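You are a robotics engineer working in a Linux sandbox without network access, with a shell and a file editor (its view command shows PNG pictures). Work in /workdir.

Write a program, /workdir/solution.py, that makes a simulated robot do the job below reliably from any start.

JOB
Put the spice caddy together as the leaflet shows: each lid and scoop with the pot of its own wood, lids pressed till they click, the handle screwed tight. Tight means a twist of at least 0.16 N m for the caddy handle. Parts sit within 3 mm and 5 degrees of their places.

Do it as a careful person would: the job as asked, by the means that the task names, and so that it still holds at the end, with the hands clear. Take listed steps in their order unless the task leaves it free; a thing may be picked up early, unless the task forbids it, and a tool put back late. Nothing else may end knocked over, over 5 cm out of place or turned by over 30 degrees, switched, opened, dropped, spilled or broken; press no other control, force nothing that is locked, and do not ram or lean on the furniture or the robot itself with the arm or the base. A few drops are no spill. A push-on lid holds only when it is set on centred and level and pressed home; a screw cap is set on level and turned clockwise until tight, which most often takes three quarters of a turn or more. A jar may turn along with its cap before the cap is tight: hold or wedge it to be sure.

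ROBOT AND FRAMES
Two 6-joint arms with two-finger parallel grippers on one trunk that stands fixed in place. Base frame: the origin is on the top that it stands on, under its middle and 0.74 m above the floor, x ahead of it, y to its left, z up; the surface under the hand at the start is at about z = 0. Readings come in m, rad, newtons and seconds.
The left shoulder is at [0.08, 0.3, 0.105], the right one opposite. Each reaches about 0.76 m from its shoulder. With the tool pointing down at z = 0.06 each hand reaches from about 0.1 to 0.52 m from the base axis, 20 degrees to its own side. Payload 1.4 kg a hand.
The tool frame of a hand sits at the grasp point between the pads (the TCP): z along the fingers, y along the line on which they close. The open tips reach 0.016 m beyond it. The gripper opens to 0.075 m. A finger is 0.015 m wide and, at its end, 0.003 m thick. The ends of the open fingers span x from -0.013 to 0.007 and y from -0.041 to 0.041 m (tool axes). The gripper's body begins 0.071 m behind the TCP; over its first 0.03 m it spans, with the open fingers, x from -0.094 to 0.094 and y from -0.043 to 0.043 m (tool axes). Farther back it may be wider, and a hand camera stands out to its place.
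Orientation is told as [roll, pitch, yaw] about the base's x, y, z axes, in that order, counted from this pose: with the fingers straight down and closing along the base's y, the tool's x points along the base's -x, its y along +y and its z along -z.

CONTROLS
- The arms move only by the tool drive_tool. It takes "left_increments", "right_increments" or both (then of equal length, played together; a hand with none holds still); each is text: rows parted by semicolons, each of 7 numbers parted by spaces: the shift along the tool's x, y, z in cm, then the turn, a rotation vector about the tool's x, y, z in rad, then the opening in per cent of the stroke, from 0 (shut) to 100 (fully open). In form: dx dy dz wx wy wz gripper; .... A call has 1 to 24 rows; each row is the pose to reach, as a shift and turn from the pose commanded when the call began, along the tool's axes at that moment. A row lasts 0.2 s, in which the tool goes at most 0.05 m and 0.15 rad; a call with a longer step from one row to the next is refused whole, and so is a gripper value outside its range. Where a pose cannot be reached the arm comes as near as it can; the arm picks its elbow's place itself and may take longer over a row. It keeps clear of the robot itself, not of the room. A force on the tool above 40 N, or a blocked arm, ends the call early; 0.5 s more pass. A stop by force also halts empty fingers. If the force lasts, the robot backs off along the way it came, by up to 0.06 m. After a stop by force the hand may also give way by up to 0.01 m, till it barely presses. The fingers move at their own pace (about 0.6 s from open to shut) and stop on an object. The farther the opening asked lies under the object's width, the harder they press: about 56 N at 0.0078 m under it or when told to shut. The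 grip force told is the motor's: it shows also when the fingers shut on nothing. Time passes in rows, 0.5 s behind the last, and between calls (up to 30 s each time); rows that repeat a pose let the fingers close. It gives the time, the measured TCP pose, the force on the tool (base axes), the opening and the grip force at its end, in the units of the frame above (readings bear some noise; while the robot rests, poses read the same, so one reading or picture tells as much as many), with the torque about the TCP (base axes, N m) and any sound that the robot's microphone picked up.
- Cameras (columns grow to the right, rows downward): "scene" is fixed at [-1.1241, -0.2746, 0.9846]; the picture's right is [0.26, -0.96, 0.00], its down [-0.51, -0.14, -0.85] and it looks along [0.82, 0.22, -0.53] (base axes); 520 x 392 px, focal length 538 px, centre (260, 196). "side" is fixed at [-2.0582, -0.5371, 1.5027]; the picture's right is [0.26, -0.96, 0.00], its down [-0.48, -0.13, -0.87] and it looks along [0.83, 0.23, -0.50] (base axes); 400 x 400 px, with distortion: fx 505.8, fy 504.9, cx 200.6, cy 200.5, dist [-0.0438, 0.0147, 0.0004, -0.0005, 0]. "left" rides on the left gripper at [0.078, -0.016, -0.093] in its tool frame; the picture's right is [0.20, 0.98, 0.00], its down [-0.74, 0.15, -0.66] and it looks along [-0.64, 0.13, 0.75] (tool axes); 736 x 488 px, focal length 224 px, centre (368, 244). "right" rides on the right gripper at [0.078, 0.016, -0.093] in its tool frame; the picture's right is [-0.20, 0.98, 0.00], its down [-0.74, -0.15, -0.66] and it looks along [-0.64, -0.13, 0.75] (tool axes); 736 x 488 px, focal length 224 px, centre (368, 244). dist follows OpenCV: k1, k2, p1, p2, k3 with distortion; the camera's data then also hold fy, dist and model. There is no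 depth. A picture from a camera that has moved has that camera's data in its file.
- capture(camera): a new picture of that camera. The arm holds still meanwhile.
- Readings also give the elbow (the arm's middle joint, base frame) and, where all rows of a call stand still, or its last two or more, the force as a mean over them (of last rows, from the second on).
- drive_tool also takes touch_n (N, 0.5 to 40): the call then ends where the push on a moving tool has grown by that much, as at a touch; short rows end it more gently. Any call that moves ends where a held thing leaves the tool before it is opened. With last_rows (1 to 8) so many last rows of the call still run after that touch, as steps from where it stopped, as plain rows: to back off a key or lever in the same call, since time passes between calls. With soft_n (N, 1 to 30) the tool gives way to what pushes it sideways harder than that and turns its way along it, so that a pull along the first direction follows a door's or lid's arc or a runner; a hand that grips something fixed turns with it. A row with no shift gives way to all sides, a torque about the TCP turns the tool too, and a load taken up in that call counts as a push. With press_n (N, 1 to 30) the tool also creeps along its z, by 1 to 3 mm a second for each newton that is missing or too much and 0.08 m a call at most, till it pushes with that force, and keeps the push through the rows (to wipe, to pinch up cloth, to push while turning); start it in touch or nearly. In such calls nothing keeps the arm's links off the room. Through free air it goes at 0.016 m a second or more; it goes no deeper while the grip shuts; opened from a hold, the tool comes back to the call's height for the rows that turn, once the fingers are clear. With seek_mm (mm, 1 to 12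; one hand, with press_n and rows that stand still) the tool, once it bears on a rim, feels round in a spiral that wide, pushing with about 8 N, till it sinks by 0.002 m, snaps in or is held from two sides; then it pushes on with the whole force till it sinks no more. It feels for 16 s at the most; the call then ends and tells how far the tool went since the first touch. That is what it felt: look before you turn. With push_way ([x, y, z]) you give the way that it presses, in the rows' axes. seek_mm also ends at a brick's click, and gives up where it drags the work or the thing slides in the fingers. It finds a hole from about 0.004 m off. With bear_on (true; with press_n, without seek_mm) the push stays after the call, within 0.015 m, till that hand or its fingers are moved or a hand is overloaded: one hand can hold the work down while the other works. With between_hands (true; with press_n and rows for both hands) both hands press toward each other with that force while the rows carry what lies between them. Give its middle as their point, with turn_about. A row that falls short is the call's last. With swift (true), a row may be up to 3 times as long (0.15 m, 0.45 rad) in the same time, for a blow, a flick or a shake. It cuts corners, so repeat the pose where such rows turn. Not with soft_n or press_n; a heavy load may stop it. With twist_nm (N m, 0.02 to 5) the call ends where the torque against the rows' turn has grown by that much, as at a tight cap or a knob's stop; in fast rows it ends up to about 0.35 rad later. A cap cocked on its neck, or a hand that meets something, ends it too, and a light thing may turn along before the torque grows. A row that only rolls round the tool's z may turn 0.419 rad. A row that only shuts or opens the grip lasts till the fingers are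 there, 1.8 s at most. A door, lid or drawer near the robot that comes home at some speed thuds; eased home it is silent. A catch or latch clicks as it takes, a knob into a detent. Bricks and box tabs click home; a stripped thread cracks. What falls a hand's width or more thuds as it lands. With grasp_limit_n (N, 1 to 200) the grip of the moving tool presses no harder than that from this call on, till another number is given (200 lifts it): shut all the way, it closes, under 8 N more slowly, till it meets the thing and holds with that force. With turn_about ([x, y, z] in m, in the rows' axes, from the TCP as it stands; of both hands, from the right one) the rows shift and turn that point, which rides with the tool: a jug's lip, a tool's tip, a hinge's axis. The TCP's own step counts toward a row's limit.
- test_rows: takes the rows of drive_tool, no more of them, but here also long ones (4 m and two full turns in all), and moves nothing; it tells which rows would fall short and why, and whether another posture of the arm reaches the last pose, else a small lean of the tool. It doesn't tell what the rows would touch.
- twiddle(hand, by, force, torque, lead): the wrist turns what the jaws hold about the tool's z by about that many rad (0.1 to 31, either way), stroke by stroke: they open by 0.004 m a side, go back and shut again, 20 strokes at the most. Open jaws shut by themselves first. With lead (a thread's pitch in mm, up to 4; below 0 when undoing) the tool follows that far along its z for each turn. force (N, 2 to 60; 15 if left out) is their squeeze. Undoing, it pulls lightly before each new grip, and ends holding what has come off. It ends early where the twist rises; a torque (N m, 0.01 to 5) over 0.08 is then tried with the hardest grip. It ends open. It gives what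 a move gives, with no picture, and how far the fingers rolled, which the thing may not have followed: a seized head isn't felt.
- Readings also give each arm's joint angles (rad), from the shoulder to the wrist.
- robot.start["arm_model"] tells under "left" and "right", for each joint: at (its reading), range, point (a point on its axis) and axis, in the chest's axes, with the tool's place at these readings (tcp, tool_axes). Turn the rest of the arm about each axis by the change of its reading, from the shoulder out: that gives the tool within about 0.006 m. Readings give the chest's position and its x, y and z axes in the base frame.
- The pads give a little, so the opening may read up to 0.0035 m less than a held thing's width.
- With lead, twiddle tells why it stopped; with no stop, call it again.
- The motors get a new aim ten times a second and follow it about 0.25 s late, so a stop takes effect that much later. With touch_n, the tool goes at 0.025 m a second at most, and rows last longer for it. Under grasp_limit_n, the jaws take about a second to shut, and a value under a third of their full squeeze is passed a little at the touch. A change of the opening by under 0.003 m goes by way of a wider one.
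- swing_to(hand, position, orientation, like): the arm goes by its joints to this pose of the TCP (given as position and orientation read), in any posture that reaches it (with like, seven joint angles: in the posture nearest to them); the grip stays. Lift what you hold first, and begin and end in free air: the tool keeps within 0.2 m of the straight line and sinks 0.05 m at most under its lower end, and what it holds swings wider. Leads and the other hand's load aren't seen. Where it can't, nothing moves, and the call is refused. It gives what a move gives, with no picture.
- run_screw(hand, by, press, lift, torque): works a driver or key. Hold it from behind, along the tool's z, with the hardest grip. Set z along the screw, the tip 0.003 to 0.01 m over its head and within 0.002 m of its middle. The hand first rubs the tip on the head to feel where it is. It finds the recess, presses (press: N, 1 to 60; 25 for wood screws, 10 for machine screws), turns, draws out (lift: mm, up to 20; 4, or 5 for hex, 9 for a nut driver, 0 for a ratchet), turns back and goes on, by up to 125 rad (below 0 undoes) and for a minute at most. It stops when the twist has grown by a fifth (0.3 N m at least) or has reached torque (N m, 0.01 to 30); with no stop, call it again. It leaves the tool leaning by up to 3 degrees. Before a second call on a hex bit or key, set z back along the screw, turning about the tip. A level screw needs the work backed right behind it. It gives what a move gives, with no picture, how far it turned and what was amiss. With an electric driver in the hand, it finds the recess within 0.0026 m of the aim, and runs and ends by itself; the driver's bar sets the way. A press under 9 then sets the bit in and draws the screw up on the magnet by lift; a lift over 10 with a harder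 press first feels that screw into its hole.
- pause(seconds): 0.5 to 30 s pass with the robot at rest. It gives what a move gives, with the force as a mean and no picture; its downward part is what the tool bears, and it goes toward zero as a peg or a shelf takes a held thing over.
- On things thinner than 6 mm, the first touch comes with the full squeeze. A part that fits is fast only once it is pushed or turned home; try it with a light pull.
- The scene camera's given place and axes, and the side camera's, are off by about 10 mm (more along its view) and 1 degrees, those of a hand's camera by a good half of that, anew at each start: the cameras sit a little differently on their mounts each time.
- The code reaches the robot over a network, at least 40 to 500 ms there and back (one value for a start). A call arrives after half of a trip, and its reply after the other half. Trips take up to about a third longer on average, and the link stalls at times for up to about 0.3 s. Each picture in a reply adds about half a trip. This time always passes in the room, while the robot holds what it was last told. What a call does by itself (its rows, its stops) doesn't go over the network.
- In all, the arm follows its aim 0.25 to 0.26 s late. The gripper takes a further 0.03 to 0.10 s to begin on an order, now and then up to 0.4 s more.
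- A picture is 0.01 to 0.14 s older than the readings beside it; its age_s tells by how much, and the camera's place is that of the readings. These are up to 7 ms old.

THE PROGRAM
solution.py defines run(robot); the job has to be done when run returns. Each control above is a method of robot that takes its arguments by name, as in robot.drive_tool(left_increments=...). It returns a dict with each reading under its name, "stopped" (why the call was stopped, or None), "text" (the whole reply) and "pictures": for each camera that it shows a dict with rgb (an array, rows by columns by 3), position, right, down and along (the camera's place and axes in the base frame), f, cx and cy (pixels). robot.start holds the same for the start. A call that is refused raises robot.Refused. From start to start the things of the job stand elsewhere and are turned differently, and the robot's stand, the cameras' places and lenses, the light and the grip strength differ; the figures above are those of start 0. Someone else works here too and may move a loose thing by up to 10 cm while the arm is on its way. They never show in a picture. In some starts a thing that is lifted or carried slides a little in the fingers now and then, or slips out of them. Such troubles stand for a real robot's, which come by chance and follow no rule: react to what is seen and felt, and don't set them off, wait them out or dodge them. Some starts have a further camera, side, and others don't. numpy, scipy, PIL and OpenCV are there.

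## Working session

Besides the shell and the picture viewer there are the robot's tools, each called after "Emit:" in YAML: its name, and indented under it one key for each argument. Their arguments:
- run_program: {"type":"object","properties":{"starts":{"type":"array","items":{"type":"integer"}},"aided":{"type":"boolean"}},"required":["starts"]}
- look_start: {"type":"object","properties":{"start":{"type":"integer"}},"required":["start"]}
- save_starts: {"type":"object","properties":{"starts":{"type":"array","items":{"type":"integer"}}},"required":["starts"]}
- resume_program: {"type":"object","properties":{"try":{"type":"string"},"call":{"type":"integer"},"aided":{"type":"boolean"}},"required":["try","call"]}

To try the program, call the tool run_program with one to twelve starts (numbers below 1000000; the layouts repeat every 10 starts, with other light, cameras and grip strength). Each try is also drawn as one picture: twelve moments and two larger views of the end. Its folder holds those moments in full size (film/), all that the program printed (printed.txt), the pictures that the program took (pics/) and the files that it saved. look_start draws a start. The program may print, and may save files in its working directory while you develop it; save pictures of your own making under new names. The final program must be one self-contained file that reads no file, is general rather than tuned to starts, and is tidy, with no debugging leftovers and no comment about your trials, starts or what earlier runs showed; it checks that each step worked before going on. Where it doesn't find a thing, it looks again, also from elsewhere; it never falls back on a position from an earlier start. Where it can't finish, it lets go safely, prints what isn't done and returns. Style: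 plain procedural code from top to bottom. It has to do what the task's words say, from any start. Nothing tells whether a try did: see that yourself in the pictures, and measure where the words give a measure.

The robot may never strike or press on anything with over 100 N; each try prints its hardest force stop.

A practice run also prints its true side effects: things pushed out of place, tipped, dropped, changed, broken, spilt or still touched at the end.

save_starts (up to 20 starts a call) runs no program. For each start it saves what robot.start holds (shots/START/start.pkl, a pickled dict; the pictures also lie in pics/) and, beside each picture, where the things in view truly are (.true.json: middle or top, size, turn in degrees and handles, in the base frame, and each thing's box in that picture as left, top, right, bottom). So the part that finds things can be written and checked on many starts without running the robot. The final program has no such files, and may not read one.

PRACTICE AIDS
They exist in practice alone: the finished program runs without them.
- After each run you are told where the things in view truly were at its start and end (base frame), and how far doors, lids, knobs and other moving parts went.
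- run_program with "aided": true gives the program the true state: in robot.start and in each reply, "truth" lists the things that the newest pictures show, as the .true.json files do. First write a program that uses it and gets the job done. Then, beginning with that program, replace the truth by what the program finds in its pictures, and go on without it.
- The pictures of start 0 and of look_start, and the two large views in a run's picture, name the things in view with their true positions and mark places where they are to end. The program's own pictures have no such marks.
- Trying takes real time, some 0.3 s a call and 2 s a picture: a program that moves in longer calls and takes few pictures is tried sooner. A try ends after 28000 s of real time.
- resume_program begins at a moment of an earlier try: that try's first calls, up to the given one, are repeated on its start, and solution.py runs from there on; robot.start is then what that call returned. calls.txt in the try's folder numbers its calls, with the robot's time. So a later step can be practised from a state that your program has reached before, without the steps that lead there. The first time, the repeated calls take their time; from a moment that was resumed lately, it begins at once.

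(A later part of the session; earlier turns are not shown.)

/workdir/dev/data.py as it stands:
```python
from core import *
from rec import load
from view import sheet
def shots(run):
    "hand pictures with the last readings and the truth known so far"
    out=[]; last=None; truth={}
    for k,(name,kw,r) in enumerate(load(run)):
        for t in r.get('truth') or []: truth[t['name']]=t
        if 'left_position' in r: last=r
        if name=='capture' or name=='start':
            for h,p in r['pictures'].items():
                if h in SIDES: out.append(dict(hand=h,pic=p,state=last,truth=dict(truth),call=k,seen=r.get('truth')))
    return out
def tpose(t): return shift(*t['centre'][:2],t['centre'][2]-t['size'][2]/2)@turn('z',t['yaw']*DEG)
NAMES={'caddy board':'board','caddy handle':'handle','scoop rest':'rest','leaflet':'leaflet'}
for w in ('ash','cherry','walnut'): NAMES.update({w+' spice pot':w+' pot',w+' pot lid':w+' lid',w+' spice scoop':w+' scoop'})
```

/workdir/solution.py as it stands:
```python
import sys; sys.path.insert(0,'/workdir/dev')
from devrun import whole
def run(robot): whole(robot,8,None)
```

Emit:
run_program:
  starts: [200,206,207,208]
  aided: true

```text
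start 200: the program ran to its end; ended at 989 s after 526 calls; force stops 0; side effects: none; picture: runs/038_start200/film.png
truly, at the start (base frame, m): caddy board middle [0.321, 0.187, 0.017], turned 35.0 degrees; ash spice pot middle [0.747, 0.225, 0.025], turned 57.0 degrees; ash spice scoop middle [0.139, -0.11, 0.021], turned 76.0 degrees; cherry spice pot middle [0.604, 0.258, 0.025], turned 50.0 degrees; cherry spice scoop middle [0.134, 0.094, 0.007], turned 5.0 degrees; walnut spice pot middle [0.513, 0.339, 0.025], turned -159.0 degrees; walnut spice scoop middle [0.248, -0.056, 0.014], turned -103.0 degrees; ash pot lid middle [0.301, -0.2, 0.016], turned -40.0 degrees; cherry pot lid middle [0.492, 0.119, 0.016], turned -145.0 degrees; walnut pot lid middle [-0.037, -0.131, 0.016], turned 59.0 degrees; caddy handle middle [0.778, 0.316, 0.056], turned 139.0 degrees; scoop rest middle [0.187, -0.065, 0.007], turned -131.0 degrees; leaflet middle [0.571, -0.075, 0.133], turned -134.0 degrees
truly, at the end (base frame, m): caddy board middle [0.32, 0.186, 0.017], turned 35.0 degrees; ash spice pot middle [0.227, 0.179, 0.036], turned -28.0 degrees; ash spice scoop middle [0.288, 0.094, 0.024], turned 36.0 degrees; cherry spice pot middle [0.292, 0.224, 0.036], turned 11.0 degrees; cherry spice scoop middle [0.353, 0.14, 0.024], turned 35.0 degrees; walnut spice pot middle [0.358, 0.27, 0.036], turned -169.0 degrees; walnut spice scoop middle [0.417, 0.186, 0.024], turned 36.0 degrees; ash pot lid middle [0.227, 0.179, 0.071], turned 4.0 degrees; cherry pot lid middle [0.292, 0.224, 0.071], turned 169.0 degrees; walnut pot lid middle [0.358, 0.27, 0.071], turned -61.0 degrees; caddy handle middle [0.324, 0.18, 0.076], turned 136.0 degrees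; scoop rest middle [0.187, -0.065, 0.007], turned -130.0 degrees; oiled scoop middle [-0.143, -0.413, 0.024], turned -45.0 degrees
The caddy is put together.

start 206: the program ran to its end; ended at 760 s after 463 calls; force stops 0; side effects: none; picture: runs/038_start206/film.png
truly, at the start (base frame, m): caddy board middle [0.266, 0.211, 0.017], turned -21.0 degrees; ash spice pot middle [0.307, 0.491, 0.025], turned 151.0 degrees; ash spice scoop middle [0.12, -0.046, 0.007], turned -8.0 degrees; cherry spice pot middle [0.398, 0.544, 0.025], turned -101.0 degrees; cherry spice scoop middle [0.142, -0.127, 0.007], turned -164.0 degrees; walnut spice pot middle [0.277, 0.393, 0.025], turned -106.0 degrees; walnut spice scoop middle [0.195, 0.023, 0.007], turned 48.0 degrees; ash pot lid middle [0.335, -0.315, 0.016], turned -18.0 degrees; cherry pot lid middle [0.358, -0.152, 0.016], turned -47.0 degrees; walnut pot lid middle [0.475, -0.152, 0.016], turned 1.0 degrees; caddy handle middle [0.164, 0.492, 0.056], turned -53.0 degrees; leaflet middle [0.531, 0.139, 0.133], turned -89.0 degrees; scoop rest middle [0.226, -0.11, 0.007], turned -85.0 degrees; oiled scoop middle [0.291, -0.593, 0.024], turned 0.0 degrees; oiled spoon middle [0.108, -0.581, 0.02], turned 0.0 degrees; oiled scoop middle [0.291, -0.684, 0.024], turned 0.0 degrees
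truly, at the end (base frame, m): caddy board middle [0.266, 0.212, 0.017], turned -21.0 degrees; ash spice pot middle [0.208, 0.285, 0.036], turned 160.0 degrees; ash spice scoop middle [0.171, 0.186, 0.024], turned -22.0 degrees; cherry spice pot middle [0.283, 0.256, 0.036], turned 136.0 degrees; cherry spice scoop middle [0.246, 0.159, 0.024], turned -20.0 degrees; walnut spice pot middle [0.357, 0.226, 0.036], turned -156.0 degrees; walnut spice scoop middle [0.319, 0.13, 0.024], turned -21.0 degrees; ash pot lid middle [0.208, 0.285, 0.071], turned 118.0 degrees; cherry pot lid middle [0.283, 0.256, 0.071], turned -61.0 degrees; walnut pot lid middle [0.357, 0.226, 0.071], turned 121.0 degrees; caddy handle middle [0.263, 0.205, 0.076], turned -135.0 degrees; oiled scoop middle [0.291, -0.593, 0.024], turned 0.0 degrees; oiled spoon middle [0.108, -0.581, 0.02], turned 0.0 degrees; scoop rest middle [0.226, -0.11, 0.007], turned -85.0 degrees; oiled spoon middle [0.108, -0.65, 0.02], turned 0.0 degrees; oiled scoop middle [0.291, -0.684, 0.024], turned 0.0 degrees
Trying again: the cherry pot is not where it was.
The caddy is put together.

start 207: the program ran to its end; ended at 990 s after 514 calls; force stops 0; side effects: none; picture: runs/038_start207/film.png
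truly, at the start (base frame, m): caddy board middle [0.332, 0.231, 0.017], turned -93.0 degrees; ash spice pot middle [0.352, 0.689, 0.025], turned 32.0 degrees; ash spice scoop middle [0.493, -0.194, 0.007], turned -43.0 degrees; cherry spice pot middle [0.454, 0.43, 0.025], turned 52.0 degrees; cherry spice scoop middle [0.186, 0.035, 0.007], turned -180.0 degrees; walnut spice pot middle [0.261, 0.423, 0.025], turned -1.0 degrees; walnut spice scoop middle [0.197, -0.181, 0.007], turned -165.0 degrees; ash pot lid middle [0.572, -0.058, 0.016], turned -165.0 degrees; cherry pot lid middle [0.189, 0.098, 0.016], turned 176.0 degrees; walnut pot lid middle [0.378, 0.027, 0.016], turned -66.0 degrees; caddy handle middle [0.162, 0.234, 0.056], turned 94.0 degrees; leaflet middle [0.607, 0.248, 0.133], turned -91.0 degrees; oiled scoop middle [0.341, -0.543, 0.024], turned 0.0 degrees; scoop rest middle [0.266, -0.08, 0.007], turned -90.0 degrees; oiled spoon middle [0.158, -0.531, 0.02], turned 0.0 degrees; oiled scoop middle [0.341, -0.634, 0.024], turned 0.0 degrees
truly, at the end (base frame, m): caddy board middle [0.335, 0.232, 0.017], turned -92.0 degrees; ash spice pot middle [0.384, 0.309, 0.036], turned -15.0 degrees; ash spice scoop middle [0.281, 0.314, 0.024], turned -92.0 degrees; cherry spice pot middle [0.381, 0.229, 0.036], turned 170.0 degrees; cherry spice scoop middle [0.277, 0.233, 0.024], turned -93.0 degrees; walnut spice pot middle [0.378, 0.15, 0.036], turned -20.0 degrees; walnut spice scoop middle [0.273, 0.153, 0.024], turned -92.0 degrees; ash pot lid middle [0.384, 0.309, 0.071], turned -43.0 degrees; cherry pot lid middle [0.381, 0.229, 0.071], turned -94.0 degrees; walnut pot lid middle [0.378, 0.15, 0.071], turned -50.0 degrees; caddy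 handle middle [0.327, 0.232, 0.076], turned 76.0 degrees; oiled spoon middle [0.158, -0.531, 0.02], turned 0.0 degrees; oiled scoop middle [0.341, -0.543, 0.024], turned 0.0 degrees; oiled spoon middle [0.158, -0.6, 0.02], turned 0.0 degrees; oiled spoon rest middle [0.162, -0.635, 0.007], turned -90.0 degrees; oiled scoop middle [0.341, -0.634, 0.024], turned 0.0 degrees
Trying again: the walnut pot is not to be seen in the fingers.
Trying again: the fingers did not close on the walnut scoop as they should.
Trying again: the walnut scoop does not sit in its place.
The caddy is put together.

start 208: the program ran to its end; ended at 885 s after 469 calls; force stops 0; side effects: none; picture: runs/038_start208/film.png
truly, at the start (base frame, m): caddy board middle [0.392, 0.144, 0.017], turned -142.0 degrees; ash spice pot middle [0.679, 0.351, 0.025], turned -57.0 degrees; ash spice scoop middle [0.319, -0.067, 0.007], turned 55.0 degrees; cherry spice pot middle [0.39, 0.386, 0.025], turned 97.0 degrees; cherry spice scoop middle [0.26, -0.212, 0.007], turned 39.0 degrees; walnut spice pot middle [0.573, 0.259, 0.025], turned 167.0 degrees; walnut spice scoop middle [0.092, -0.112, 0.017], turned 153.0 degrees; ash pot lid middle [0.039, 0.144, 0.016], turned -108.0 degrees; cherry pot lid middle [0.228, -0.09, 0.016], turned -136.0 degrees; walnut pot lid middle [0.263, 0.259, 0.016], turned -83.0 degrees; caddy handle middle [0.518, 0.5, 0.056], turned -124.0 degrees; scoop rest middle [0.12, -0.055, 0.007], turned -150.0 degrees; leaflet middle [0.547, -0.066, 0.133], turned -129.0 degrees
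truly, at the end (base frame, m): caddy board middle [0.391, 0.142, 0.017], turned -142.0 degrees; ash spice pot middle [0.482, 0.155, 0.036], turned -123.0 degrees; ash spice scoop middle [0.417, 0.237, 0.024], turned -142.0 degrees; cherry spice pot middle [0.419, 0.106, 0.036], turned 44.0 degrees; cherry spice scoop middle [0.356, 0.186, 0.024], turned -141.0 degrees; walnut spice pot middle [0.356, 0.057, 0.036], turned 131.0 degrees; walnut spice scoop middle [0.293, 0.136, 0.024], turned -140.0 degrees; ash pot lid middle [0.482, 0.155, 0.071], turned -93.0 degrees; cherry pot lid middle [0.419, 0.106, 0.071], turned -91.0 degrees; walnut pot lid middle [0.356, 0.057, 0.071], turned -102.0 degrees; caddy handle middle [0.386, 0.148, 0.076], turned -159.0 degrees; scoop rest middle [0.119, -0.05, 0.007], turned -151.0 degrees; oiled scoop middle [-0.143, -0.413, 0.024], turned -45.0 degrees; leaflet middle [0.547, -0.066, 0.133], turned -129.0 degrees
Trying again: the fingers did not close on the walnut scoop as they should.
Trying again: the walnut scoop is not where it was.
The caddy is put together.
```

```bash
cd /workdir; cp dev/safe4.py solution.py; f=runs/038_start207/notes.txt; n=$(grep -n "SETBACK the walnut scoop does not sit" $f | head -1 | cut -d: -f1); sed -n "$((n-110)),$((n))p" $f | grep -v "  see" | cut -c1-140 | tail -42; echo; for s in 207 208; do f=runs/038_start$s/notes.txt; n=$(grep -n "SETBACK the fingers did not close" $f | head -1 | cut -d: -f1); sed -n "$((n-40)),$((n))p" $f | grep -v "  see [^w]" | cut -c1-140 | tail -20; echo; done
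```

```text
455 drive r 5  miss [-0.2  0.6  0.1] F [0.2, -2.0, -0.5] 0.0281  
456    held tight 0.49 45 [-0.5 -0.   0.6  0.   0.1  0. ]
456    held wide 0.81 74 [-1.6  0.   0.3  3.1  0.1  3.1]
456 travel right 2 [ 61.  43.  57.  65.  77. -19.]
457 drive r 13  miss [ 2.4 -0.5  1.9] F [-2.6, -4.3, -2.8] 0.0281  
458    held tight 0.85 78 [ 0.  -0.  -0.   0.   0.1  0. ]
459 drive r 5  miss [0.2 1.1 3.2] F [-1.8, -3.2, -0.7] 0.0281  
460 drive r 5  miss [-0.4 -0.1 -1.5] F [-0.5, -2.9, -1.1] 0.0281  
460 line up [ 0.5 -0.7 23.5 -0.8 -2.1  0.6]
461    held tight 0.84 77 [-0.1 -0.   0.   0.   0.1  0. ]
462 drive r 4  miss [-0.   0.1  2.7] F [0.5, 0.8, 1.4] 0.0281  
463 drive r 14  miss [ 0.7  1.6 -3.2] F [2.4, 3.2, 1.5] 0.0281  
463 line up [-1.6  0.3 11.7  0.2 -0.2  0.7]
464    held tight 0.79 72 [-0.1  0.   0.1  0.   0.2  0. ]
464    held wide 0.84 77 [-1.   0.2 -0.4  0.8  0.6  0.6]
465 drive r 5  miss [-1.3 -1.5 -5.1] F [3.0, 3.7, 0.9] 0.028  
466 drive r 4  miss [-0.9 -2.  -0.3] F [0.6, 0.6, -1.4] 0.028  
467 drive r 5  miss [-0.9 -2.   3.3] F [-1.7, -2.8, -1.3] 0.028  
467 line up [ 2.1 -0.4 18.3  0.4 -0.1 -0.8]
468    held tight 0.84 77 [-0.  -0.  -0.   0.  -0.   0.1]
469 drive r 7  miss [0.5 0.8 0.1] F [-1.4, -3.5, -1.4] 0.028  
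470 drive r 4  miss [0.6 0.5 2.1] F [-0.9, -0.6, -0.9] 0.028  
471 drive r 4  miss [0.5 0.4 2.2] F [-0.5, -1.4, 0.8] 0.028  
471 line up [-0.5  0.5 17.7  0.4 -0.5 -0. ]
472 drive r 8  miss [1.6 2.1 1.9] F [0.9, 1.6, 2.6] 0.028  
472 lowered [-2.2  1.5 -1.   0.3  0.1  0.1]
473 drive r 2  miss [-0.3  0.2 -0.1] F [-1.1, -2.4, 0.2] 0.028  
474 drive r 1  miss [-1.5 -0.   0.1] F [-0.6, -0.2, 0.9] 0.0354  
475 drive r 5  miss [-1.6 -0.5 -2.6] F [-2.0, -4.1, -0.8] 0.0354  
475 lift [-2.84, -3.8, -1.53]
476 drive r 5  miss [-1.1  0.7 -2.3] F [-2.8, -4.0, -1.9] 0.0354  
477 placed walnut scoop [-0.  -2.8 -0.5 -0.2  0.4 -4.9]
477 travel right 2 [63. 47. 44. 70. 87.  1.]
478 drive r 5  miss [ 0.2 -1.  -0.2] F [-2.0, -5.5, -2.6] 0.0748  
479 placed walnut scoop [ 0.2 -2.9 -0.7 -0.8  0.2 -4.9]
479 travel right 2 [ 68.  46.  47.  73. 113.  59.]
480 drive r 11  miss [ 0.4  0.1 -1.4] F [0.4, 1.6, 0.0] 0.0748  
481 placed walnut scoop [ 0.  -3.4  0.8 -1.5  0.8 -6.4]
481 travel right 2 [63. 21. 66. 64. 86.  1.]
482 drive r 11  miss [-0.4  1.4 -3.5] F [0.6, 3.4, 2.4] 0.0748  
483 placed walnut scoop [ 0.7 -3.5  0.3 -1.6  0.4 -5.4]
483 SETBACK the walnut scoop does not sit in its place

430 STEP walnut scoop
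430 plan walnut scoop right 7 direct 3.1 3.1 0.0 0.1 0
430 travel left 2 [-50. -17. 102.  85.  90.   0.]
431 drive l 10  miss [ 1.1 -1.7 -0.8] F [0.1, -0.2, -1.9] 0.0237  
431 travel right 3 [ 47. -39. 146.  49. 103.  31.]
432 drive r 13  miss [0.9 1.3 2.9] F [2.3, 0.8, 1.1] 0.0359  
433    see walnut scoop 0.87 107 0.7 [-1.   1.  -0.1 -0.   0.3 -0.1]
434 drive r 11  miss [ 1.3 -2.2 -1. ] F [-0.1, 0.6, 1.9] 0.0359  
435 drive r 9  miss [-0.9  0.6 -0.5] F [-2.3, 0.2, 1.6] 0.0359  
436    see walnut scoop 0.86 103 0.9 [-1.2  0.6 -0.2 -0.   0.2  0.1]
437 drive r 9  miss [ 0.4  0.1 -0.1] F [-1.3, 0.6, 0.7] 0.0359  
438 drive r 8  miss [-1.1 -0.1  3.2] F [-1.9, 1.1, 1.5] 0.0359  
439 drive r 5  miss [-1.2 -0.2  3.1] F [-0.3, 0.0, 1.0] 0.0359  
440 drive r 5  miss [-1.2 -0.2  2.7] F [-1.1, 0.4, 0.8] 0.0359  
440 at grasp [-0.3  0.2 -2.9  0.2  0.1 -0.1]
441 drive r 1  miss [7.3 3.9 7.3] F [-0.7, -0.1, 6.3] 0.0  
441 gripped walnut scoop 0.0 0.015 41.1
442 drive r 2  miss [0.6 0.5 0.3] F [0.3, 0.5, 0.4] 0.0  
443 drive r 1  miss [0.1 0.2 0.1] F [0.8, 0.9, 0.0] 0.0351  
443 SETBACK the fingers did not close on the walnut scoop as they should

418 STEP walnut scoop
418 plan walnut scoop left 7 direct 4.1 4.1 0.3 0.5 0
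418 travel left 4 [ 86.  42.  56.  83. 104.  56.]
420 drive l 30  miss [-1.1  1.8 -5.8] F [0.5, -5.0, 0.6] 0.0362  
421    see walnut scoop 0.88 101 0.6 [-1.5 -0.7 -0.2  0.1  0.2  0.2]
421    see walnut lid 0.83 24 0.8 [-0.1  1.1 -0.  -0.1 -0.   0. ]
421    see walnut pot 0.89 19 0.3 [-0.2 -0.1  0.   0.  -0.   0. ]
422 drive l 6  miss [0.3 1.3 5.4] F [-0.5, 3.9, -1.5] 0.0362  
423 drive l 10  miss [-0.3 -2.6 -0.2] F [0.2, -1.4, 0.7] 0.0362  
424    see walnut scoop 0.88 104 0.9 [-1.  -0.7  0.2  0.2  0.2  0.2]
424    see walnut lid 0.76 24 0.7 [-0.1  0.4  0.1 -0.  -0.1  0. ]
424    see walnut pot 0.89 21 0.6 [-0.2 -0.2  0.1  0.  -0.   0. ]
425 drive l 10  miss [ 0.1  1.  -5.7] F [0.1, -3.5, 0.1] 0.0362  
426 drive l 5  miss [0.6 0.3 1.5] F [0.6, -2.1, 1.3] 0.0362  
426 at grasp [-0.7  0.7 -1.3 -0.4 -0.1  0. ]
427 drive l 1  miss [-0.2 -4.2 13.2] F [0.1, -0.2, 1.3] 0.0  
427 gripped walnut scoop 0.0 0.015 46.2
428 drive l 2  miss [-0.2 -0.   0.3] F [-0.4, 0.5, 0.2] 0.0  
429 drive l 1  miss [-0.3  0.   0.1] F [-0.6, 1.7, -1.5] 0.0351  
429 SETBACK the fingers did not close on the walnut scoop as they should
```

```bash
cd /workdir; cat src/80_grasp.py
```

```text
# ---------------------------------------------------------------- choosing how to hold a part

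PAD = np.array([-1, 0, 8]) * MM
HOVER = 45 * MM
PICK_SPARE, PLACE_SPARE = 20 * MM, 8 * MM


def grasp(point, spin, pitch, floor, width, cost=0.0):
    """The tool's pose in a part's frame with the pads at a point, their tips above a floor; in mm and degrees."""
    pitch = pitch * DEG
    height = max(point[2], floor + 7.5 * np.cos(pitch) + max(6.8 * np.sin(pitch), -4 * np.sin(pitch)))
    return {"pose": shift(point[0] * MM, point[1] * MM, height * MM) @ facing(spin * DEG, pitch) @ shift(*-PAD),
            "width": width * MM, "cost": cost}


def grasps_of(name, lie=0):
    """The ways to hold a part that stands upright, or that lies at an angle."""
    kind, pitches = SHAPES[name]["kind"], (-40, -30, -20, -10, 0, 10, 20, 30, 38, 46, 52, 57)
    across = 2 * WOODS[name.split()[0]][0] if kind in ("pot", "lid") else 32
    if lie:
        x, z, width = {"handle": (0, 95, across), "pot": (0, 25, across), "lid": (0, 8, across), "scoop": (-26, 5.5, 18)}[kind]
        level = turn("y", lie * DEG)
        floor = apply(level, corners_of(SHAPES[name]))[:, 2].min() / MM + 2.5
        holds = [grasp(apply(level, (x, 0, z)), spin, pitch, floor, width) for spin in (0, 180) for pitch in pitches]
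        return [dict(hold, pose=inv(level) @ hold["pose"]) for hold in holds]
    if kind == "handle":
        return [grasp((0, 0, 95), 0, pitch, 0, across) for pitch in pitches + (62, 68)]
    if kind == "pot":
        return [grasp((0, 0, height), 0, pitch, 0, across, cost) for height, cost in ((33, 0.0), (42, 0.5)) for pitch in pitches]
    if kind == "lid":
        return [grasp((0, 0, 24), 0, pitch, 16, 18.4) for pitch in pitches]
    holds = ((-9.5, 180, 4, 15, 0.0), (19.5, 0, 7, 30, 0.5), (19.5, 180, 7, 30, 0.5), (-26, 0, 3.5, 18, 1.2), (-26, 180, 3.5, 18, 1.2))
    return [grasp((x, 0, 0), spin, pitch, floor, width, cost) for x, spin, floor, width, cost in holds for pitch in pitches[:-1]]


def drawn_up(tool, rise):
    """The tool raised, and drawn back a little the way that its fingers point."""
    return shift(-0.6 * rise * tool[..., 0, 2], -0.6 * rise * tool[..., 1, 2], rise) @ tool


def stance_gaps(job, hand, name, joints, opening, width):
    """The gaps that the arm keeps on its way to each stance: to all things, and from its fingertips to what they reach down to."""
    tools, arm = true_tool(job, hand, joints), link_balls(hand, joints[0])
    tips = hand_balls(hand, opening)[:, 2] > -5 * MM
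    body, open_tips = (carried(tools, hand_balls(hand, opening)[which]) for which in (~tips, tips))
    gaps = [room(job, body), body[..., 2] - body[..., 3], room(job, open_tips, [name, "board", "rest"]),
            between(body, robot_balls(other_hand(hand), PARKED[other_hand(hand)])) - 5 * MM,
            room(job, arm)[None], between(arm, TRUNK_BALLS)[None] - 5 * MM]
    low = np.concatenate([open_tips[0], carried(tools[0], hand_balls(hand, width)[tips])], axis=-2)
    below = np.minimum(room(job, low, [name]), low[..., 2] - low[..., 3])
    return np.min([gap.min(axis=(0, 2)) for gap in gaps], axis=0), below.min(axis=-1)


def stance_costs(job, hand, name, tools, width, picking):
    """What speaks against having the tool at each of these poses, with the part between its fingers."""
    costs, opening = np.full(len(tools), np.inf), min(STROKE, width + (PICK_SPARE if picking else PLACE_SPARE))
    way = [(drawn_up if picking else raised)(tools, rise) for rise in (0, HOVER / 2, HOVER)]
    joints = joints_to_reach(job, hand, np.array(way))
    play = leeway(joints).min(axis=0)
    good = play > 0.03
    if good.any():
        joints, play, tools = joints[:, good], play[good], tools[good]
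        gap, below = stance_gaps(job, hand, name, joints, opening, width)
        sight_line = np.c_[np.linspace(job.mounts[hand][:3, 3], PAD, 8)[:-2], np.full(6, 0.0)]
        view = room(job, carried(tools, sight_line), [name]).min(axis=-1)
        slant = np.arccos(np.clip(-tools[:, 2, 2], -1, 1))
        feet = between(carried(tools, hand_balls(hand, opening)[:-1]), FOOT_BALLS).min(axis=-1)  # the robot shies from its own
        costs[good] = (np.where(gap < -2 * MM, np.inf, 3 * ramp(gap, 12 * MM, 2 * MM) ** 2) + 2 * ramp(play, 0.25, 0.06) ** 2
                       + 15 * ramp(gap, 2 * MM, -2 * MM) + 15 * ramp(play, 0.06, 0.03) + 16 * ramp(below, 3 * MM, -7 * MM)
                       + 2 * ramp(view, 20 * MM, 0) + (slant / 0.6) ** 2 + (tools[:, 2, 0] > 0) * slant
                       + 0.2 * (joints[0, :, 5] / 1.5) ** 2 + (joints[0, :, 4] - np.pi / 2) ** 2 + 8 * ramp(feet, 50 * MM, 0) ** 2)
    return costs


def stances(job, hand, name, pose, grasps, picking):
    """For each grasp of a part at a pose: the best pose of the tool, and what speaks against it.

    A round part may be taken from any side. A scoop may be put down leaning a little, and then settles.
    """
    leans = np.array([0] if picking else [0, -7, 7, -13, 13]) * DEG
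    variants = turn("z", np.arange(24) * 15 * DEG) if SHAPES[name]["round"] else turn("x", leans)
    tools = pose @ variants @ np.array([grasp["pose"] for grasp in grasps])[:, None]
    costs, widths = np.zeros(tools.shape[:2]), np.array([grasp["width"] for grasp in grasps])
    for width in set(widths):
        chosen = tools[widths == width]
        costs[widths == width] = stance_costs(job, hand, name, chosen.reshape(-1, 4, 4), width, picking).reshape(chosen.shape[:2])
    costs += (np.arccos(variants[:, 2, 2]) / (10 * DEG)) ** 2
    return tools[np.arange(len(grasps)), costs.argmin(axis=1)], costs.min(axis=1)


def pose_costs(job, name, pose, grasps, picking):
    """What speaks against each hand and grasp at a part's pose."""
    return np.array([stances(job, hand, name, pose, grasps, picking)[1] for hand in SIDES])


def free_spots(job, name, near, angles):
    """Poses near a point in which a part, turned by any of these angles, could be put down on the open table."""
    inland = cv2.erode(job.table.astype(np.uint8), np.ones((29, 29))) > 0
    points = CELLS[::8, ::8][(inland & (cv2.blur(job.bare.astype(np.float32), (15, 15)) > 0.6))[::8, ::8]]
    balls = np.c_[points, np.full(len(points), 0.01), np.full(len(points), 0.03)]
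    good = (room(job, balls, [name]) > 0.03) & (between(balls, robot_balls("right", PARKED["right"])) > 0.05)
    good &= np.abs(norm(points - arm_base("left")[:2], axis=1) - 0.35) < 0.17
    points = points[good][np.argsort(norm(points[good] - near[:2], axis=1))][:40:2]
    return [shift(*point) @ pose for point in points for angle in angles for pose in resting_poses(name, angle)[::3]]


def plan_move(job, name, place):
    """The hand and the grasp for a part, and the spot where it is put down if it cannot go straight to its place.

    A part that has fallen over is first of all righted on the table.
    """
    pose, detour = job.poses[name], 3 + 6 * job.detours.count(name)
    lie = lie_of(name, pose)
    grasps = grasps_of(name, lie)
    goals = free_spots(job, name, pose[:3, 3], RIGHTING[SHAPES[name]["kind"]][lie]) if lie else [place]
    theres = np.array([2 * pose_costs(job, name, goal, grasps, False) + 8 * tilt_of(goal) for goal in goals])
    here, there = pose_costs(job, name, pose, grasps, True), theres.min(axis=0, initial=np.inf)
    extra = np.array([grasp["cost"] for grasp in grasps])
    for side, index in job.tried:  # what has just failed is less likely to be chosen again
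        here[side] += 0.5 + 1.5 * (np.arange(len(grasps)) == index)
    plans = [((here + there + extra).min(), here + there + extra, None)]
    if plans[0][0] > 1 + detour + here.min() + there.min():
        for spot in free_spots(job, name, pose[:3, 3], [lie]):
            halfway = pose_costs(job, name, spot, grasps, True) + extra
            plans.append((detour + (here + halfway).min() + (halfway + there).min(), here + halfway, spot))
    cost, costs, spot = min(plans, key=lambda plan: plan[0])
    if not np.isfinite(cost):
        give_up_on(job, name)
        raise Setback(f"no hand can take the {name} to its place")
    hand, index = np.unravel_index(np.argmin(costs), costs.shape)
    if lie and spot is None:
        spot = goals[np.argmin(theres[:, hand, index])]
    job.tried.append((hand, index))
    note("plan", name, list(SIDES)[hand], index, "direct" if spot is None else (spot[:2, 3] * 100, round(tilt_of(spot) / DEG)), round(plans[0][0], 1), round(cost, 1), round(here.min(), 1), round(there.min(), 1), lie)
    return list(SIDES)[hand], grasps[index], spot
```

```bash
cd /workdir; cat dev/rel.py; cat > dev/rel2.py <<'E'
import glob,re,numpy as np
num=lambda s:[float(x) for x in re.findall(r'-?\d+\.?\d*',s)]
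rows=[]
for f in sorted(glob.glob('/workdir/runs/03[0-9]*/notes.txt')):
    L=open(f).read().splitlines(); plan=None
    for i,l in enumerate(L):
        if ' plan ' in l: plan=l.split()
        if ' lowered ' in l and plan and plan[3]=='scoop':
            nx=[x for x in L[i+1:i+60] if ' placed ' in x or ' lowered ' in x or 'STEP' in x]
            if nx and ' placed ' in nx[0]:
                d=[x for x in L[i+1:i+6] if ' drive ' in x]
                lo=np.array(num(l.split('lowered')[1])); pl=np.array(num(nx[0].split('scoop')[1]))
                g=int(plan[5]); rows.append((g//11,f.split('/')[-2][4:],plan[4][0],[-40,-30,-20,-10,0,10,20,30,38,46,52][g%11],lo,pl,[num(x.split('miss')[1])[:3] for x in d[:3]]))
for r in sorted(rows,key=lambda r:(r[0],-abs(r[5][5]))): print(r[0],r[1],r[2],r[3],r[4][[0,1,2,3,5]],'->',r[5][[0,1,5]],*r[6][1:] if abs(r[5][5])>1.5 else '')
E
python dev/rel2.py
```

```text
"python rel.py run : sideways motion of the tool at each release into a place"
from data import *
import sys,os,re
for d in sorted(glob.glob(f'/workdir/runs/{sys.argv[1]}*')):
    L=load(os.path.basename(d),False); N=open(d+'/notes.txt').read().splitlines(); n0=int(open(d+'/n0.txt').read())
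    for i,l in enumerate(N):
        w=l.split()
        if w[1]=='plan': cur=w[2:6]
        if w[1]=='lowered' and 'scoop' in cur:
            n=int(w[0])-n0; h=[k for k in L[n][1] if 'incr' in k][0].split('_')[0]; P=[read_pose(L[n+k][2],h) for k in range(5) if L[n+k][0]=='drive_tool']
            pl=[x for x in N[i:i+40] if 'placed' in x and ' '.join(cur[:2]) in x][:1]
            if pl and int(pl[0].split()[0])<n+n0+7: print(d[-2:],n+n0,h[0],cur[3].rjust(2),'w%.0f'%(L[n][2][h+'_opening']*1e3),'dy',' '.join('%4.1f'%((inv(P[0])@p)[1,3]*1e3) for p in P[1:]),'dz %4.1f'%((P[2]-P[0])[2,3]*1e3),'F',np.array(L[n][2][h+'_ft_force']),' '.join(pl[0][pl[0].index('[')+1:-1].split()[1::4]))
0 start137 r 30 [-3.   0.6  0.7  0.4  0.1] -> [-1.2 -1.1 -2.6] [-0.2, 0.1, 0.0] [-0.4, -0.4, -9.7]
0 start208 r 30 [-4.5 -0.7  2.4 -0.4  0.1] -> [0.3 1.1 1.5]
0 start206 r -10 [0.4 1.2 2.4 0.4 0.2] -> [-0.2  0.2  1.4]
0 start143 l -20 [ 0.4 -0.4  2.1  0.   0.2] -> [-1.1  0.9  1.2]
0 start142 l -10 [-0.5  0.2  1.6  0.  -0. ] -> [-0.5 -0.1 -1. ]
0 start134 r 30 [-0.4  0.7  0.6  0.1  0.3] -> [0.1 0.9 0.8]
0 start207 l -20 [ 0.4  0.2 -0.4  0.  -0.3] -> [ 0.7 -0.3 -0.7]
0 start133 l -10 [ 1.4  0.6  1.8 -0.   0.2] -> [ 0.1 -0.1  0.6]
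0 start137 l -20 [ 0.   0.6 -0.   0.4  0.4] -> [0.9 0.5 0.6]
0 start138 l 30 [-0.7  1.1 -0.3  0.2 -0.2] -> [-1.1  0.9  0.4]
0 start144 l -10 [-1.   1.  -0.5  0.2  0.1] -> [-0.3  0.5  0.4]
0 start144 r 30 [-1.4  1.6  0.9  0.5 -0.1] -> [-1.1 -0.6 -0.4]
0 start148 l 30 [-0.9 -1.2  3.3 -0.4  0.2] -> [-0.1  1.1  0.4]
0 start134 l -10 [0.1 1.  0.4 0.4 0.2] -> [0.5 0.4 0.3]
0 start136 r -10 [-0.4  0.4  4.7  0.1  0.2] -> [ 0.3 -0.3  0.3]
0 start145 l 20 [-2.  -0.2  0.2 -0.2 -0.3] -> [-1.4 -0.9 -0.3]
0 start132 r -20 [ 0.9 -0.8  0.9 -0.5 -0. ] -> [-0.4 -1.4 -0.2]
0 start142 l -10 [ 0.5 -0.3  0.6  0.3 -0.3] -> [ 0.4 -0.1 -0.2]
0 start124 l 0 [ 0.2 -0.2  0.7  0.1  0.1] -> [-0.4 -0.6 -0. ]
0 start147 l -20 [ 0.7 -0.2 -0.1  0.1 -0.2] -> [ 1.  -0.5  0. ]
1 start200 l 10 [-0.3 -0.7  0.8 -0.3  0. ] -> [-0.7  3.4 -7.4] [-0.1, -1.1, -0.1] [-0.7, 0.6, -0.3]
1 start147 l 0 [ 0.  -1.   0.6 -0.   0. ] -> [-1.6 -3.3 -6.6] [-1.1, -0.3, 0.4] [-2.1, 1.8, -4.2]
1 start148 l -10 [-0.1 -2.1  3.9 -0.   0.2] -> [-0.5 -1.8 -5.4] [0.1, 0.3, 0.0] [-1.5, 0.9, -1.8]
1 start148 l -10 [ 0.2  0.4  3.3  0.5 -0. ] -> [1.3 0.2 1.8] [0.1, 0.2, 0.0] [-1.4, 0.6, -2.7]
1 start136 l 0 [-0.4 -1.5 -0.5 -0.4  0.3] -> [ 0.  -0.6  1.6] [0.0, 0.2, -0.8] [-1.3, 0.7, -2.4]
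1 start145 l -10 [-0.1 -1.4  0.4 -0.8  0.3] -> [-0.3 -1.   1.5]
1 start151 l 0 [-0.9 -0.4  0.5  0.2 -0.2] -> [-0.3  0.4 -1.5]
1 start141 l 0 [-0.3  0.7 -0.5  0.6  0.2] -> [-0.7  0.9  1.1]
1 start132 r 38 [ 0.7 -1.5  5.  -0.7  0.2] -> [-0.6 -1.2 -0.9]
1 start135 l -10 [ 0.1  0.6 -1.7  0.1  0. ] -> [0.6 0.5 0.8]
1 start141 l -10 [ 0.1  0.6 -1.2  0.2 -0.2] -> [-0.7  0.5  0.8]
1 start208 l -10 [ 0.6  0.9 -1.2  0.4 -0.2] -> [-0.   0.8  0.8]
1 start131 l 30 [ 0.7 -0.2 -1.   0.   0.3] -> [ 0.2 -0.2  0.7]
1 start131 l 0 [ 0.6  0.7  0.1  0.3 -0.4] -> [ 0.7  0.1 -0.7]
1 start144 l -10 [ 0.2  0.7 -0.7  0.4 -0.1] -> [-0.9 -0.9  0.7]
1 start149 l -10 [-0.1  0.7 -1.   0.3 -0.2] -> [0.1 0.5 0.7]
1 start124 l 0 [-0.3  1.  -1.3 -0.2  0.2] -> [-0.2  0.7 -0.6]
1 start131 l -10 [ 0.7  0.6 -1.2  0.1 -0.1] -> [-0.2 -0.   0.6]
1 start133 l 10 [ 0.3  0.5  0.  -0.1 -0.1] -> [-0.1  1.   0.6]
1 start138 l -20 [-0.5  0.4 -0.3 -0.1 -0.4] -> [-0.4  0.2 -0.6]
1 start140 l -10 [-0.4 -1.6  0.5 -0.1  0.1] -> [-1.1 -0.3  0.6]
1 start139 l 0 [ 0.2 -0.2 -0.8  0.1 -0.2] -> [-0.  -0.4 -0.5]
1 start206 l 0 [ 0.7 -0.1  1.3 -0.4  0.1] -> [0.2 0.  0.5]
1 start121 l 0 [-0.5  0.4 -1.   0.2 -0.3] -> [ 0.4  0.  -0.4]
1 start139 l -10 [-0.5 -0.4 -1.1 -0.1 -0.3] -> [ 0.5 -1.3  0.4]
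1 start140 l 20 [ 0.  -2.2 -0.7 -0.5 -0.2] -> [ 0.7  0.8 -0.4]
1 start151 l -10 [-0.2  1.1 -0.7  0.8 -0.1] -> [ 0.6 -1.4  0.4]
1 start143 l 10 [ 1.5  0.1 -0.  -0.   0.3] -> [-0.1  0.5  0.4]
1 start200 l -10 [-0.1 -0.3 -0.4 -0.1 -0.2] -> [0.4 0.1 0.4]
1 start121 l 0 [ 0.5  0.8 -0.5  0.4 -0.3] -> [ 0.2  0.3 -0.3]
1 start124 l 0 [ 0.9  0.2 -0.3  0.  -0.2] -> [ 0.9  0.1 -0.3]
1 start130 l -10 [ 0.9 -1.2  0.6 -0.   0.2] -> [ 0.2 -1.3  0.3]
1 start130 l 10 [-0.4 -0.4 -1.5  0.  -0.4] -> [-0.3 -0.3  0.3]
1 start151 l 30 [-1.1 -0.7 -0.6  0.   0.5] -> [0.3 1.1 0.3]
1 start126 l 0 [ 0.   0.2 -1.1  0.1 -0.1] -> [-0.1  0.1 -0.2]
1 start126 l 0 [ 1.1 -0.8 -1.4  0.  -0. ] -> [ 0.3 -1.4  0.2]
1 start126 l 0 [ 0.3  0.4  0.6  0.1 -0.2] -> [-0.1 -0.  -0.2]
1 start133 l 0 [-0.4  1.  -0.8 -0.1 -0.5] -> [-0.2  0.1  0.2]
1 start134 l -10 [-0.3  1.6 -1.5  0.5 -0.2] -> [-0.1  0.   0.2]
1 start145 l 0 [ 0.1 -0.2 -0.5 -0.2  0.1] -> [ 0.1  0.6 -0.2]
1 start121 l 0 [ 0.4  1.2 -0.4 -0.3 -0.1] -> [-0.6  1.3 -0.1]
1 start141 l 30 [-0.3  0.3 -0.1  0.1  0. ] -> [-0.4  0.4  0.1]
1 start147 l 0 [-0.8 -0.2 -0.5 -0.  -0.1] -> [-0.5 -0.7  0.1]
1 start207 l 0 [ 1.  -0.5 -0.6  0.3  0.2] -> [ 0.7 -0.4  0.1]
2 start138 l 10 [-0.6 -0.1 -0.9  0.3  0.1] -> [-1.4 -3.2 -5.9] [-1.2, 1.2, -0.1] [-1.8, 0.7, -4.3]
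2 start148 l 10 [-0.4 -0.2  1.3 -0.1  0.1] -> [-1.4  3.1  5.9] [2.6, -1.7, 0.3] [-0.3, -1.1, -3.4]
2 start207 r 20 [-2.2  1.5 -1.   0.3  0.1] -> [-0.  -2.8 -4.9] [-1.5, -0.0, 0.1] [-1.6, -0.5, -2.6]
2 start149 l 10 [-1.   0.8 -1.   0.1 -0.2] -> [-1.6  2.8  4.6] [-2.8, 0.3, 0.3] [-0.5, -0.0, -3.8]
2 start136 r 10 [-0.9  1.   1.7  0.5  0.1] -> [-0.8 -1.3 -2.5] [0.3, 0.6, 1.1] [-0.1, -3.3, -2.3]
2 start147 l 0 [ 0.1 -0.6  0.   0.3  0.1] -> [-0.9 -1.2 -1.1]
2 start149 l 10 [-0.7  0.6 -1.4 -0.   0.1] -> [ 0.1 -0.1  1. ]
2 start148 l 10 [-1.6  0.9  2.9  0.  -0.1] -> [-0.4  0.6  1. ]
2 start142 l 10 [-0.7 -0.1 -0.7 -0.1  0.2] -> [-1.  -0.4  0.6]
2 start140 l 10 [-0.9 -0.8 -0.6 -0.3 -0.1] -> [-1.8 -0.6  0.6]
2 start200 l 10 [-0.4 -0.8 -0.1 -0.2 -0. ] -> [-0.3  0.   0.6]
2 start208 l 10 [-0.8 -0.2 -1.7  0.2 -0.1] -> [-0.1 -0.6  0.6]
2 start132 l 10 [-0.8  0.1 -0.5  0.   0.1] -> [-1.  -0.9  0.5]
2 start206 r 20 [-0.8  0.6  1.3  0.4  0.1] -> [-0.2 -0.7 -0.5]
2 start149 l 10 [-0.5 -0.8  0.2 -0.3  0.3] -> [-0.9 -1.3  0.4]
2 start207 l 0 [ 0.   0.4 -0.7  0.2  0.1] -> [-1.   0.   0.4]
2 start137 l 0 [-0.1  0.5  0.8  0.2 -0.4] -> [0.7 0.2 0.3]
2 start143 l 10 [ 0.1 -0.9 -0.1  0.  -0.1] -> [-1.7 -0.5  0.3]
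2 start135 l 20 [-0.3  0.4 -1.  -0.3 -0. ] -> [-0.7  0.4  0.2]
2 start138 l 10 [-0.5  0.8 -0.6  0.3 -0.2] -> [-0.4  0.8  0.2]
2 start139 l 10 [-0.8  0.4 -1.   0.4 -0.1] -> [-0.6 -1.1 -0.1]
2 start130 l 10 [ 0.9 -0.4 -0.   0.1 -0.1] -> [-0.3 -0.7  0. ]
2 start135 l 10 [-1.   0.   1.7 -0.1 -0.3] -> [-0.2 -0.4 -0. ]
```

```bash
cd /workdir; sed -n '/^PLAY/,/^def travel/p' src/70_move.py; sed -n '/^def straight/,/^def /p;/^def bearing_down/,$p' src/70_move.py
```

```text
PLAY = np.array([2.3, 6.3, 6.7, 5.6, 3.9, 2.3]) * 1e-3
STIFFNESS = np.array([80, 80, 80, 10, 10, 10])


def drive(job, hand, line, touching=False, play=PLAY, **options):
    """Plays rows of joint readings, making up for the joints' play; gives why it was stopped, if it was.

    In free air, what a joint falls short is put down to friction, and the next call adds to it.
    While touching, it is put down to the touch, and the next call takes it back.
    """
    start = last = job.joints[hand]
    orders, lead = [start + job.leads[hand]], np.clip(job.leads[hand], -play, play)
    for joints in line:
        moves = np.abs(joints - last) > 1.2e-3
        lead, last = np.where(moves, play * np.sign(joints - last), lead), np.where(moves, joints, last)
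        orders += list(joint_line(hand, orders[-1], last + lead, 0.045, 0.14)[1:])
    poses, per_cent = tool_at(hand, orders), 100 * job.openings[hand] / STROKE
    for first in range(0, len(poses) - 1, 24):
        steps = [to_vector(inv(poses[first]) @ pose) for pose in poses[first + 1:first + 25]]
        rows = [" ".join(f"{number:.4f}" for number in (*100 * step[:3], *step[3:], per_cent)) for step in steps]
        try:
            job.reply = job.robot.drive_tool(**{hand + "_increments": "; ".join(rows)}, **options)
        except job.robot.Refused as refusal:
            raise Setback(f"a move of the {hand} arm was refused: {refusal}")
        job.heard.append(job.reply.get("heard", ""))
        if job.reply["stopped"]:
            break
    job.joints[hand] = joints_for(hand, read_pose(job.reply, hand))
    job.leads[hand] = orders[-1] - job.joints[hand]
    if not touching or job.reply["stopped"]:
        followed = (job.joints[hand] - start) * np.sign(lead) > 3e-3
        job.leads[hand] = np.where(followed, PLAY * np.sign(lead), np.clip(job.leads[hand], -PLAY, PLAY))
    note("drive", hand[0], len(poses) - 1, options or "", "miss", (read_pose(job.reply, hand) - tool_at(hand, line[-1]))[:3, 3] / MM, "F", job.reply[hand + "_ft_force"], job.reply[hand + "_opening"], job.reply["stopped"] or "", {k: v for k, v in job.reply.items() if not k.startswith(("left", "right", "chest", "te", "time", "stopped", "pictures", "truth"))} or "")
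    return job.reply["stopped"]


def follow(job, hand, line, rests=2, touching=False):
    """Goes along rows of joint readings, and comes to rest at the last."""
    if drive(job, hand, [*line] + [line[-1]] * rests, touching):
        raise Setback(f"the {hand} arm was stopped: {job.reply['stopped']}")


def travel(job, hand, joints):
def straight(job, hand, tool, stride=0.012):
    """The joint readings on the tool's straight way to a pose."""
    now = true_tool(job, hand)
    step = to_vector(inv(now) @ tool)
    count = 1 + int(max(norm(step[:3]) / stride, norm(step[3:]) / 0.08))
    line = joints_to_reach(job, hand, np.array([now @ to_pose(step * k / count) for k in range(1, count + 1)]))
    if np.isnan(line).any():
        raise Setback(f"the {hand} arm cannot reach that far")
    return line


def nudge(job, hand, tool, point):
def bearing_down(job, hand, joints, point, force):
    """The joint angles to ask for so that, at these, a point of the tool presses straight down with a force."""
    return joints - force * levers_of(true_tool(job, hand, joints + NUDGES) @ shift(*point))[2] / STIFFNESS


def set_fingers(job, hand, opening, **options):
    job.openings[hand] = min(opening, STROKE)
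    drive(job, hand, [job.joints[hand]], True, **options)
```

```bash
cd /workdir/dev; export OMP_NUM_THREADS=1; for r in 032 034 035 038; do python rel.py $r; done | grep w2 | awk '{a=$NF<0?-$NF:$NF; print a, $0}' | sort -rn | cut -d' ' -f2- | head -34
```

```text
00 512 l 16 w28 dy  1.8  0.9  1.1 -0.3 dz  0.5 F [-0.1  0.3  0.8] 3.4 -7.4
47 645 l 15 w28 dy -0.4 -1.5 -2.7  0.7 dz  0.8 F [ 0.8 -1.2  7.6] -3.3 -6.6
48 589 l 27 w28 dy  0.2 -2.8 -1.8  0.5 dz  0.6 F [ 1.6 -0.8  4.4] 3.1 5.9
38 356 l 27 w28 dy  0.3  2.0  2.8  0.4 dz  0.5 F [1.4 0.5 2.6] -3.2 -5.9
48 700 l 14 w28 dy  0.1 -0.1 -2.0  0.1 dz  0.2 F [-2.2 -0.5  5.1] -1.8 -5.4
07 472 r 28 w28 dy  0.3  1.8  3.3  3.3 dz  0.0 F [0.9 1.6 2.6] -2.8 -4.9
49 823 l 27 w28 dy  0.1 -2.6 -1.2  0.0 dz  0.4 F [0.8 0.8 2.2] 2.8 4.6
36 405 r 27 w28 dy -0.0 -0.9  1.4 -4.5 dz  1.4 F [2.2 5.1 2.3] -1.3 -2.5
48 745 l 14 w28 dy  0.1  0.0 -1.5 -1.0 dz  0.3 F [-1.9 -0.8  3. ] 0.2 1.8
36 459 l 15 w28 dy -0.4 -0.2  0.0 -0.0 dz -0.5 F [-0.3  0.   1.3] -0.6 1.6
51 539 l 15 w28 dy -0.3 -0.3 -0.2  0.9 dz  0.4 F [ 0.  -0.7  1.2] 0.4 -1.5
45 546 l 14 w28 dy -0.0 -0.2  0.3  1.5 dz  0.3 F [-0.8 -0.5  0.8] -1. 1.5
47 540 l 26 w28 dy  0.3  0.3  3.8  0.7 dz  0.3 F [-1.  -0.2  4.6] -1.2 -1.1
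49 945 l 27 w28 dy  0.1  0.0 -1.3  1.3 dz  0.2 F [-0.4 -0.3  3.7] -0.1 1.
48 636 l 27 w28 dy  0.0  1.2  1.4  1.1 dz  0.6 F [2.2 0.  6.3] 0.6 1.
32 431 r 19 w28 dy  0.3  0.3 -2.7 -7.2 dz  0.8 F [0.3 0.  0.4] -1.2 -0.9
35 410 l 14 w28 dy -0.2 -0.3  0.0 -0.3 dz  0.2 F [-2.5  0.8  1.9] 0.5 0.8
08 413 l 14 w28 dy  0.2  0.2 -1.1  0.9 dz  0.2 F [-0.1  0.   2.6] 0.8 0.8
49 898 l 14 w28 dy -0.3 -0.2  0.4 -1.0 dz  0.3 F [0.  1.5 3.7] 0.5 0.7
31 444 l 15 w28 dy -0.3  0.2 -0.2  1.2 dz  0.4 F [-0.2 -0.6  0.4] 0.1 -0.7
31 355 l 18 w28 dy -0.5 -0.3 -1.5  0.1 dz  0.3 F [-1.   0.3  4. ] -0.2 0.7
42 564 l 27 w28 dy  0.1 -0.3 -0.1  1.1 dz  0.2 F [-0.1 -0.3  4.3] -0.4 0.6
40 533 l 14 w28 dy -0.5 -0.8 -0.2 -1.2 dz  0.7 F [-0.5  1.1  0.4] -0.3 0.6
40 482 l 27 w28 dy -0.0  0.3  0.5  1.2 dz  0.6 F [-0.4  2.4  1. ] -0.6 0.6
38 453 l 13 w28 dy -0.0  0.2 -0.8 -0.9 dz  0.3 F [-0.3  0.2  2.8] 0.2 -0.6
33 485 l 16 w28 dy  0.7  0.8  1.1  0.9 dz  1.2 F [-1.3  0.3 -0.2] 1. 0.6
31 400 l 14 w28 dy  0.0 -0.1 -0.1  1.9 dz  0.3 F [-0.2 -1.5  3.5] -0. 0.6
08 366 l 27 w28 dy  0.2  0.3  1.1  1.0 dz  0.0 F [ 1.1 -0.6  2.3] -0.6 0.6
00 420 l 27 w28 dy -0.7 -0.2  0.4  0.7 dz  0.6 F [ 0.6 -0.4  3.2] 0. 0.6
39 463 l 15 w28 dy -0.1 -0.1  0.5 -1.0 dz  0.3 F [1.1 0.4 4. ] -0.4 -0.5
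32 377 l 27 w28 dy  0.5  0.6  1.1  1.1 dz  0.1 F [0.8 0.  4.1] -0.9 0.5
06 403 r 28 w28 dy  0.2 -1.6 -0.4 -3.3 dz  0.7 F [2.2 6.5 2.9] -0.7 -0.5
51 493 l 14 w28 dy  0.0  0.3 -0.9  1.9 dz  0.3 F [-0.4 -0.9  1.6] -1.4 0.4
49 853 l 27 w28 dy  0.1  0.3  0.3  1.5 dz  0.3 F [0.6 0.1 3.1] -1.3 0.4
```

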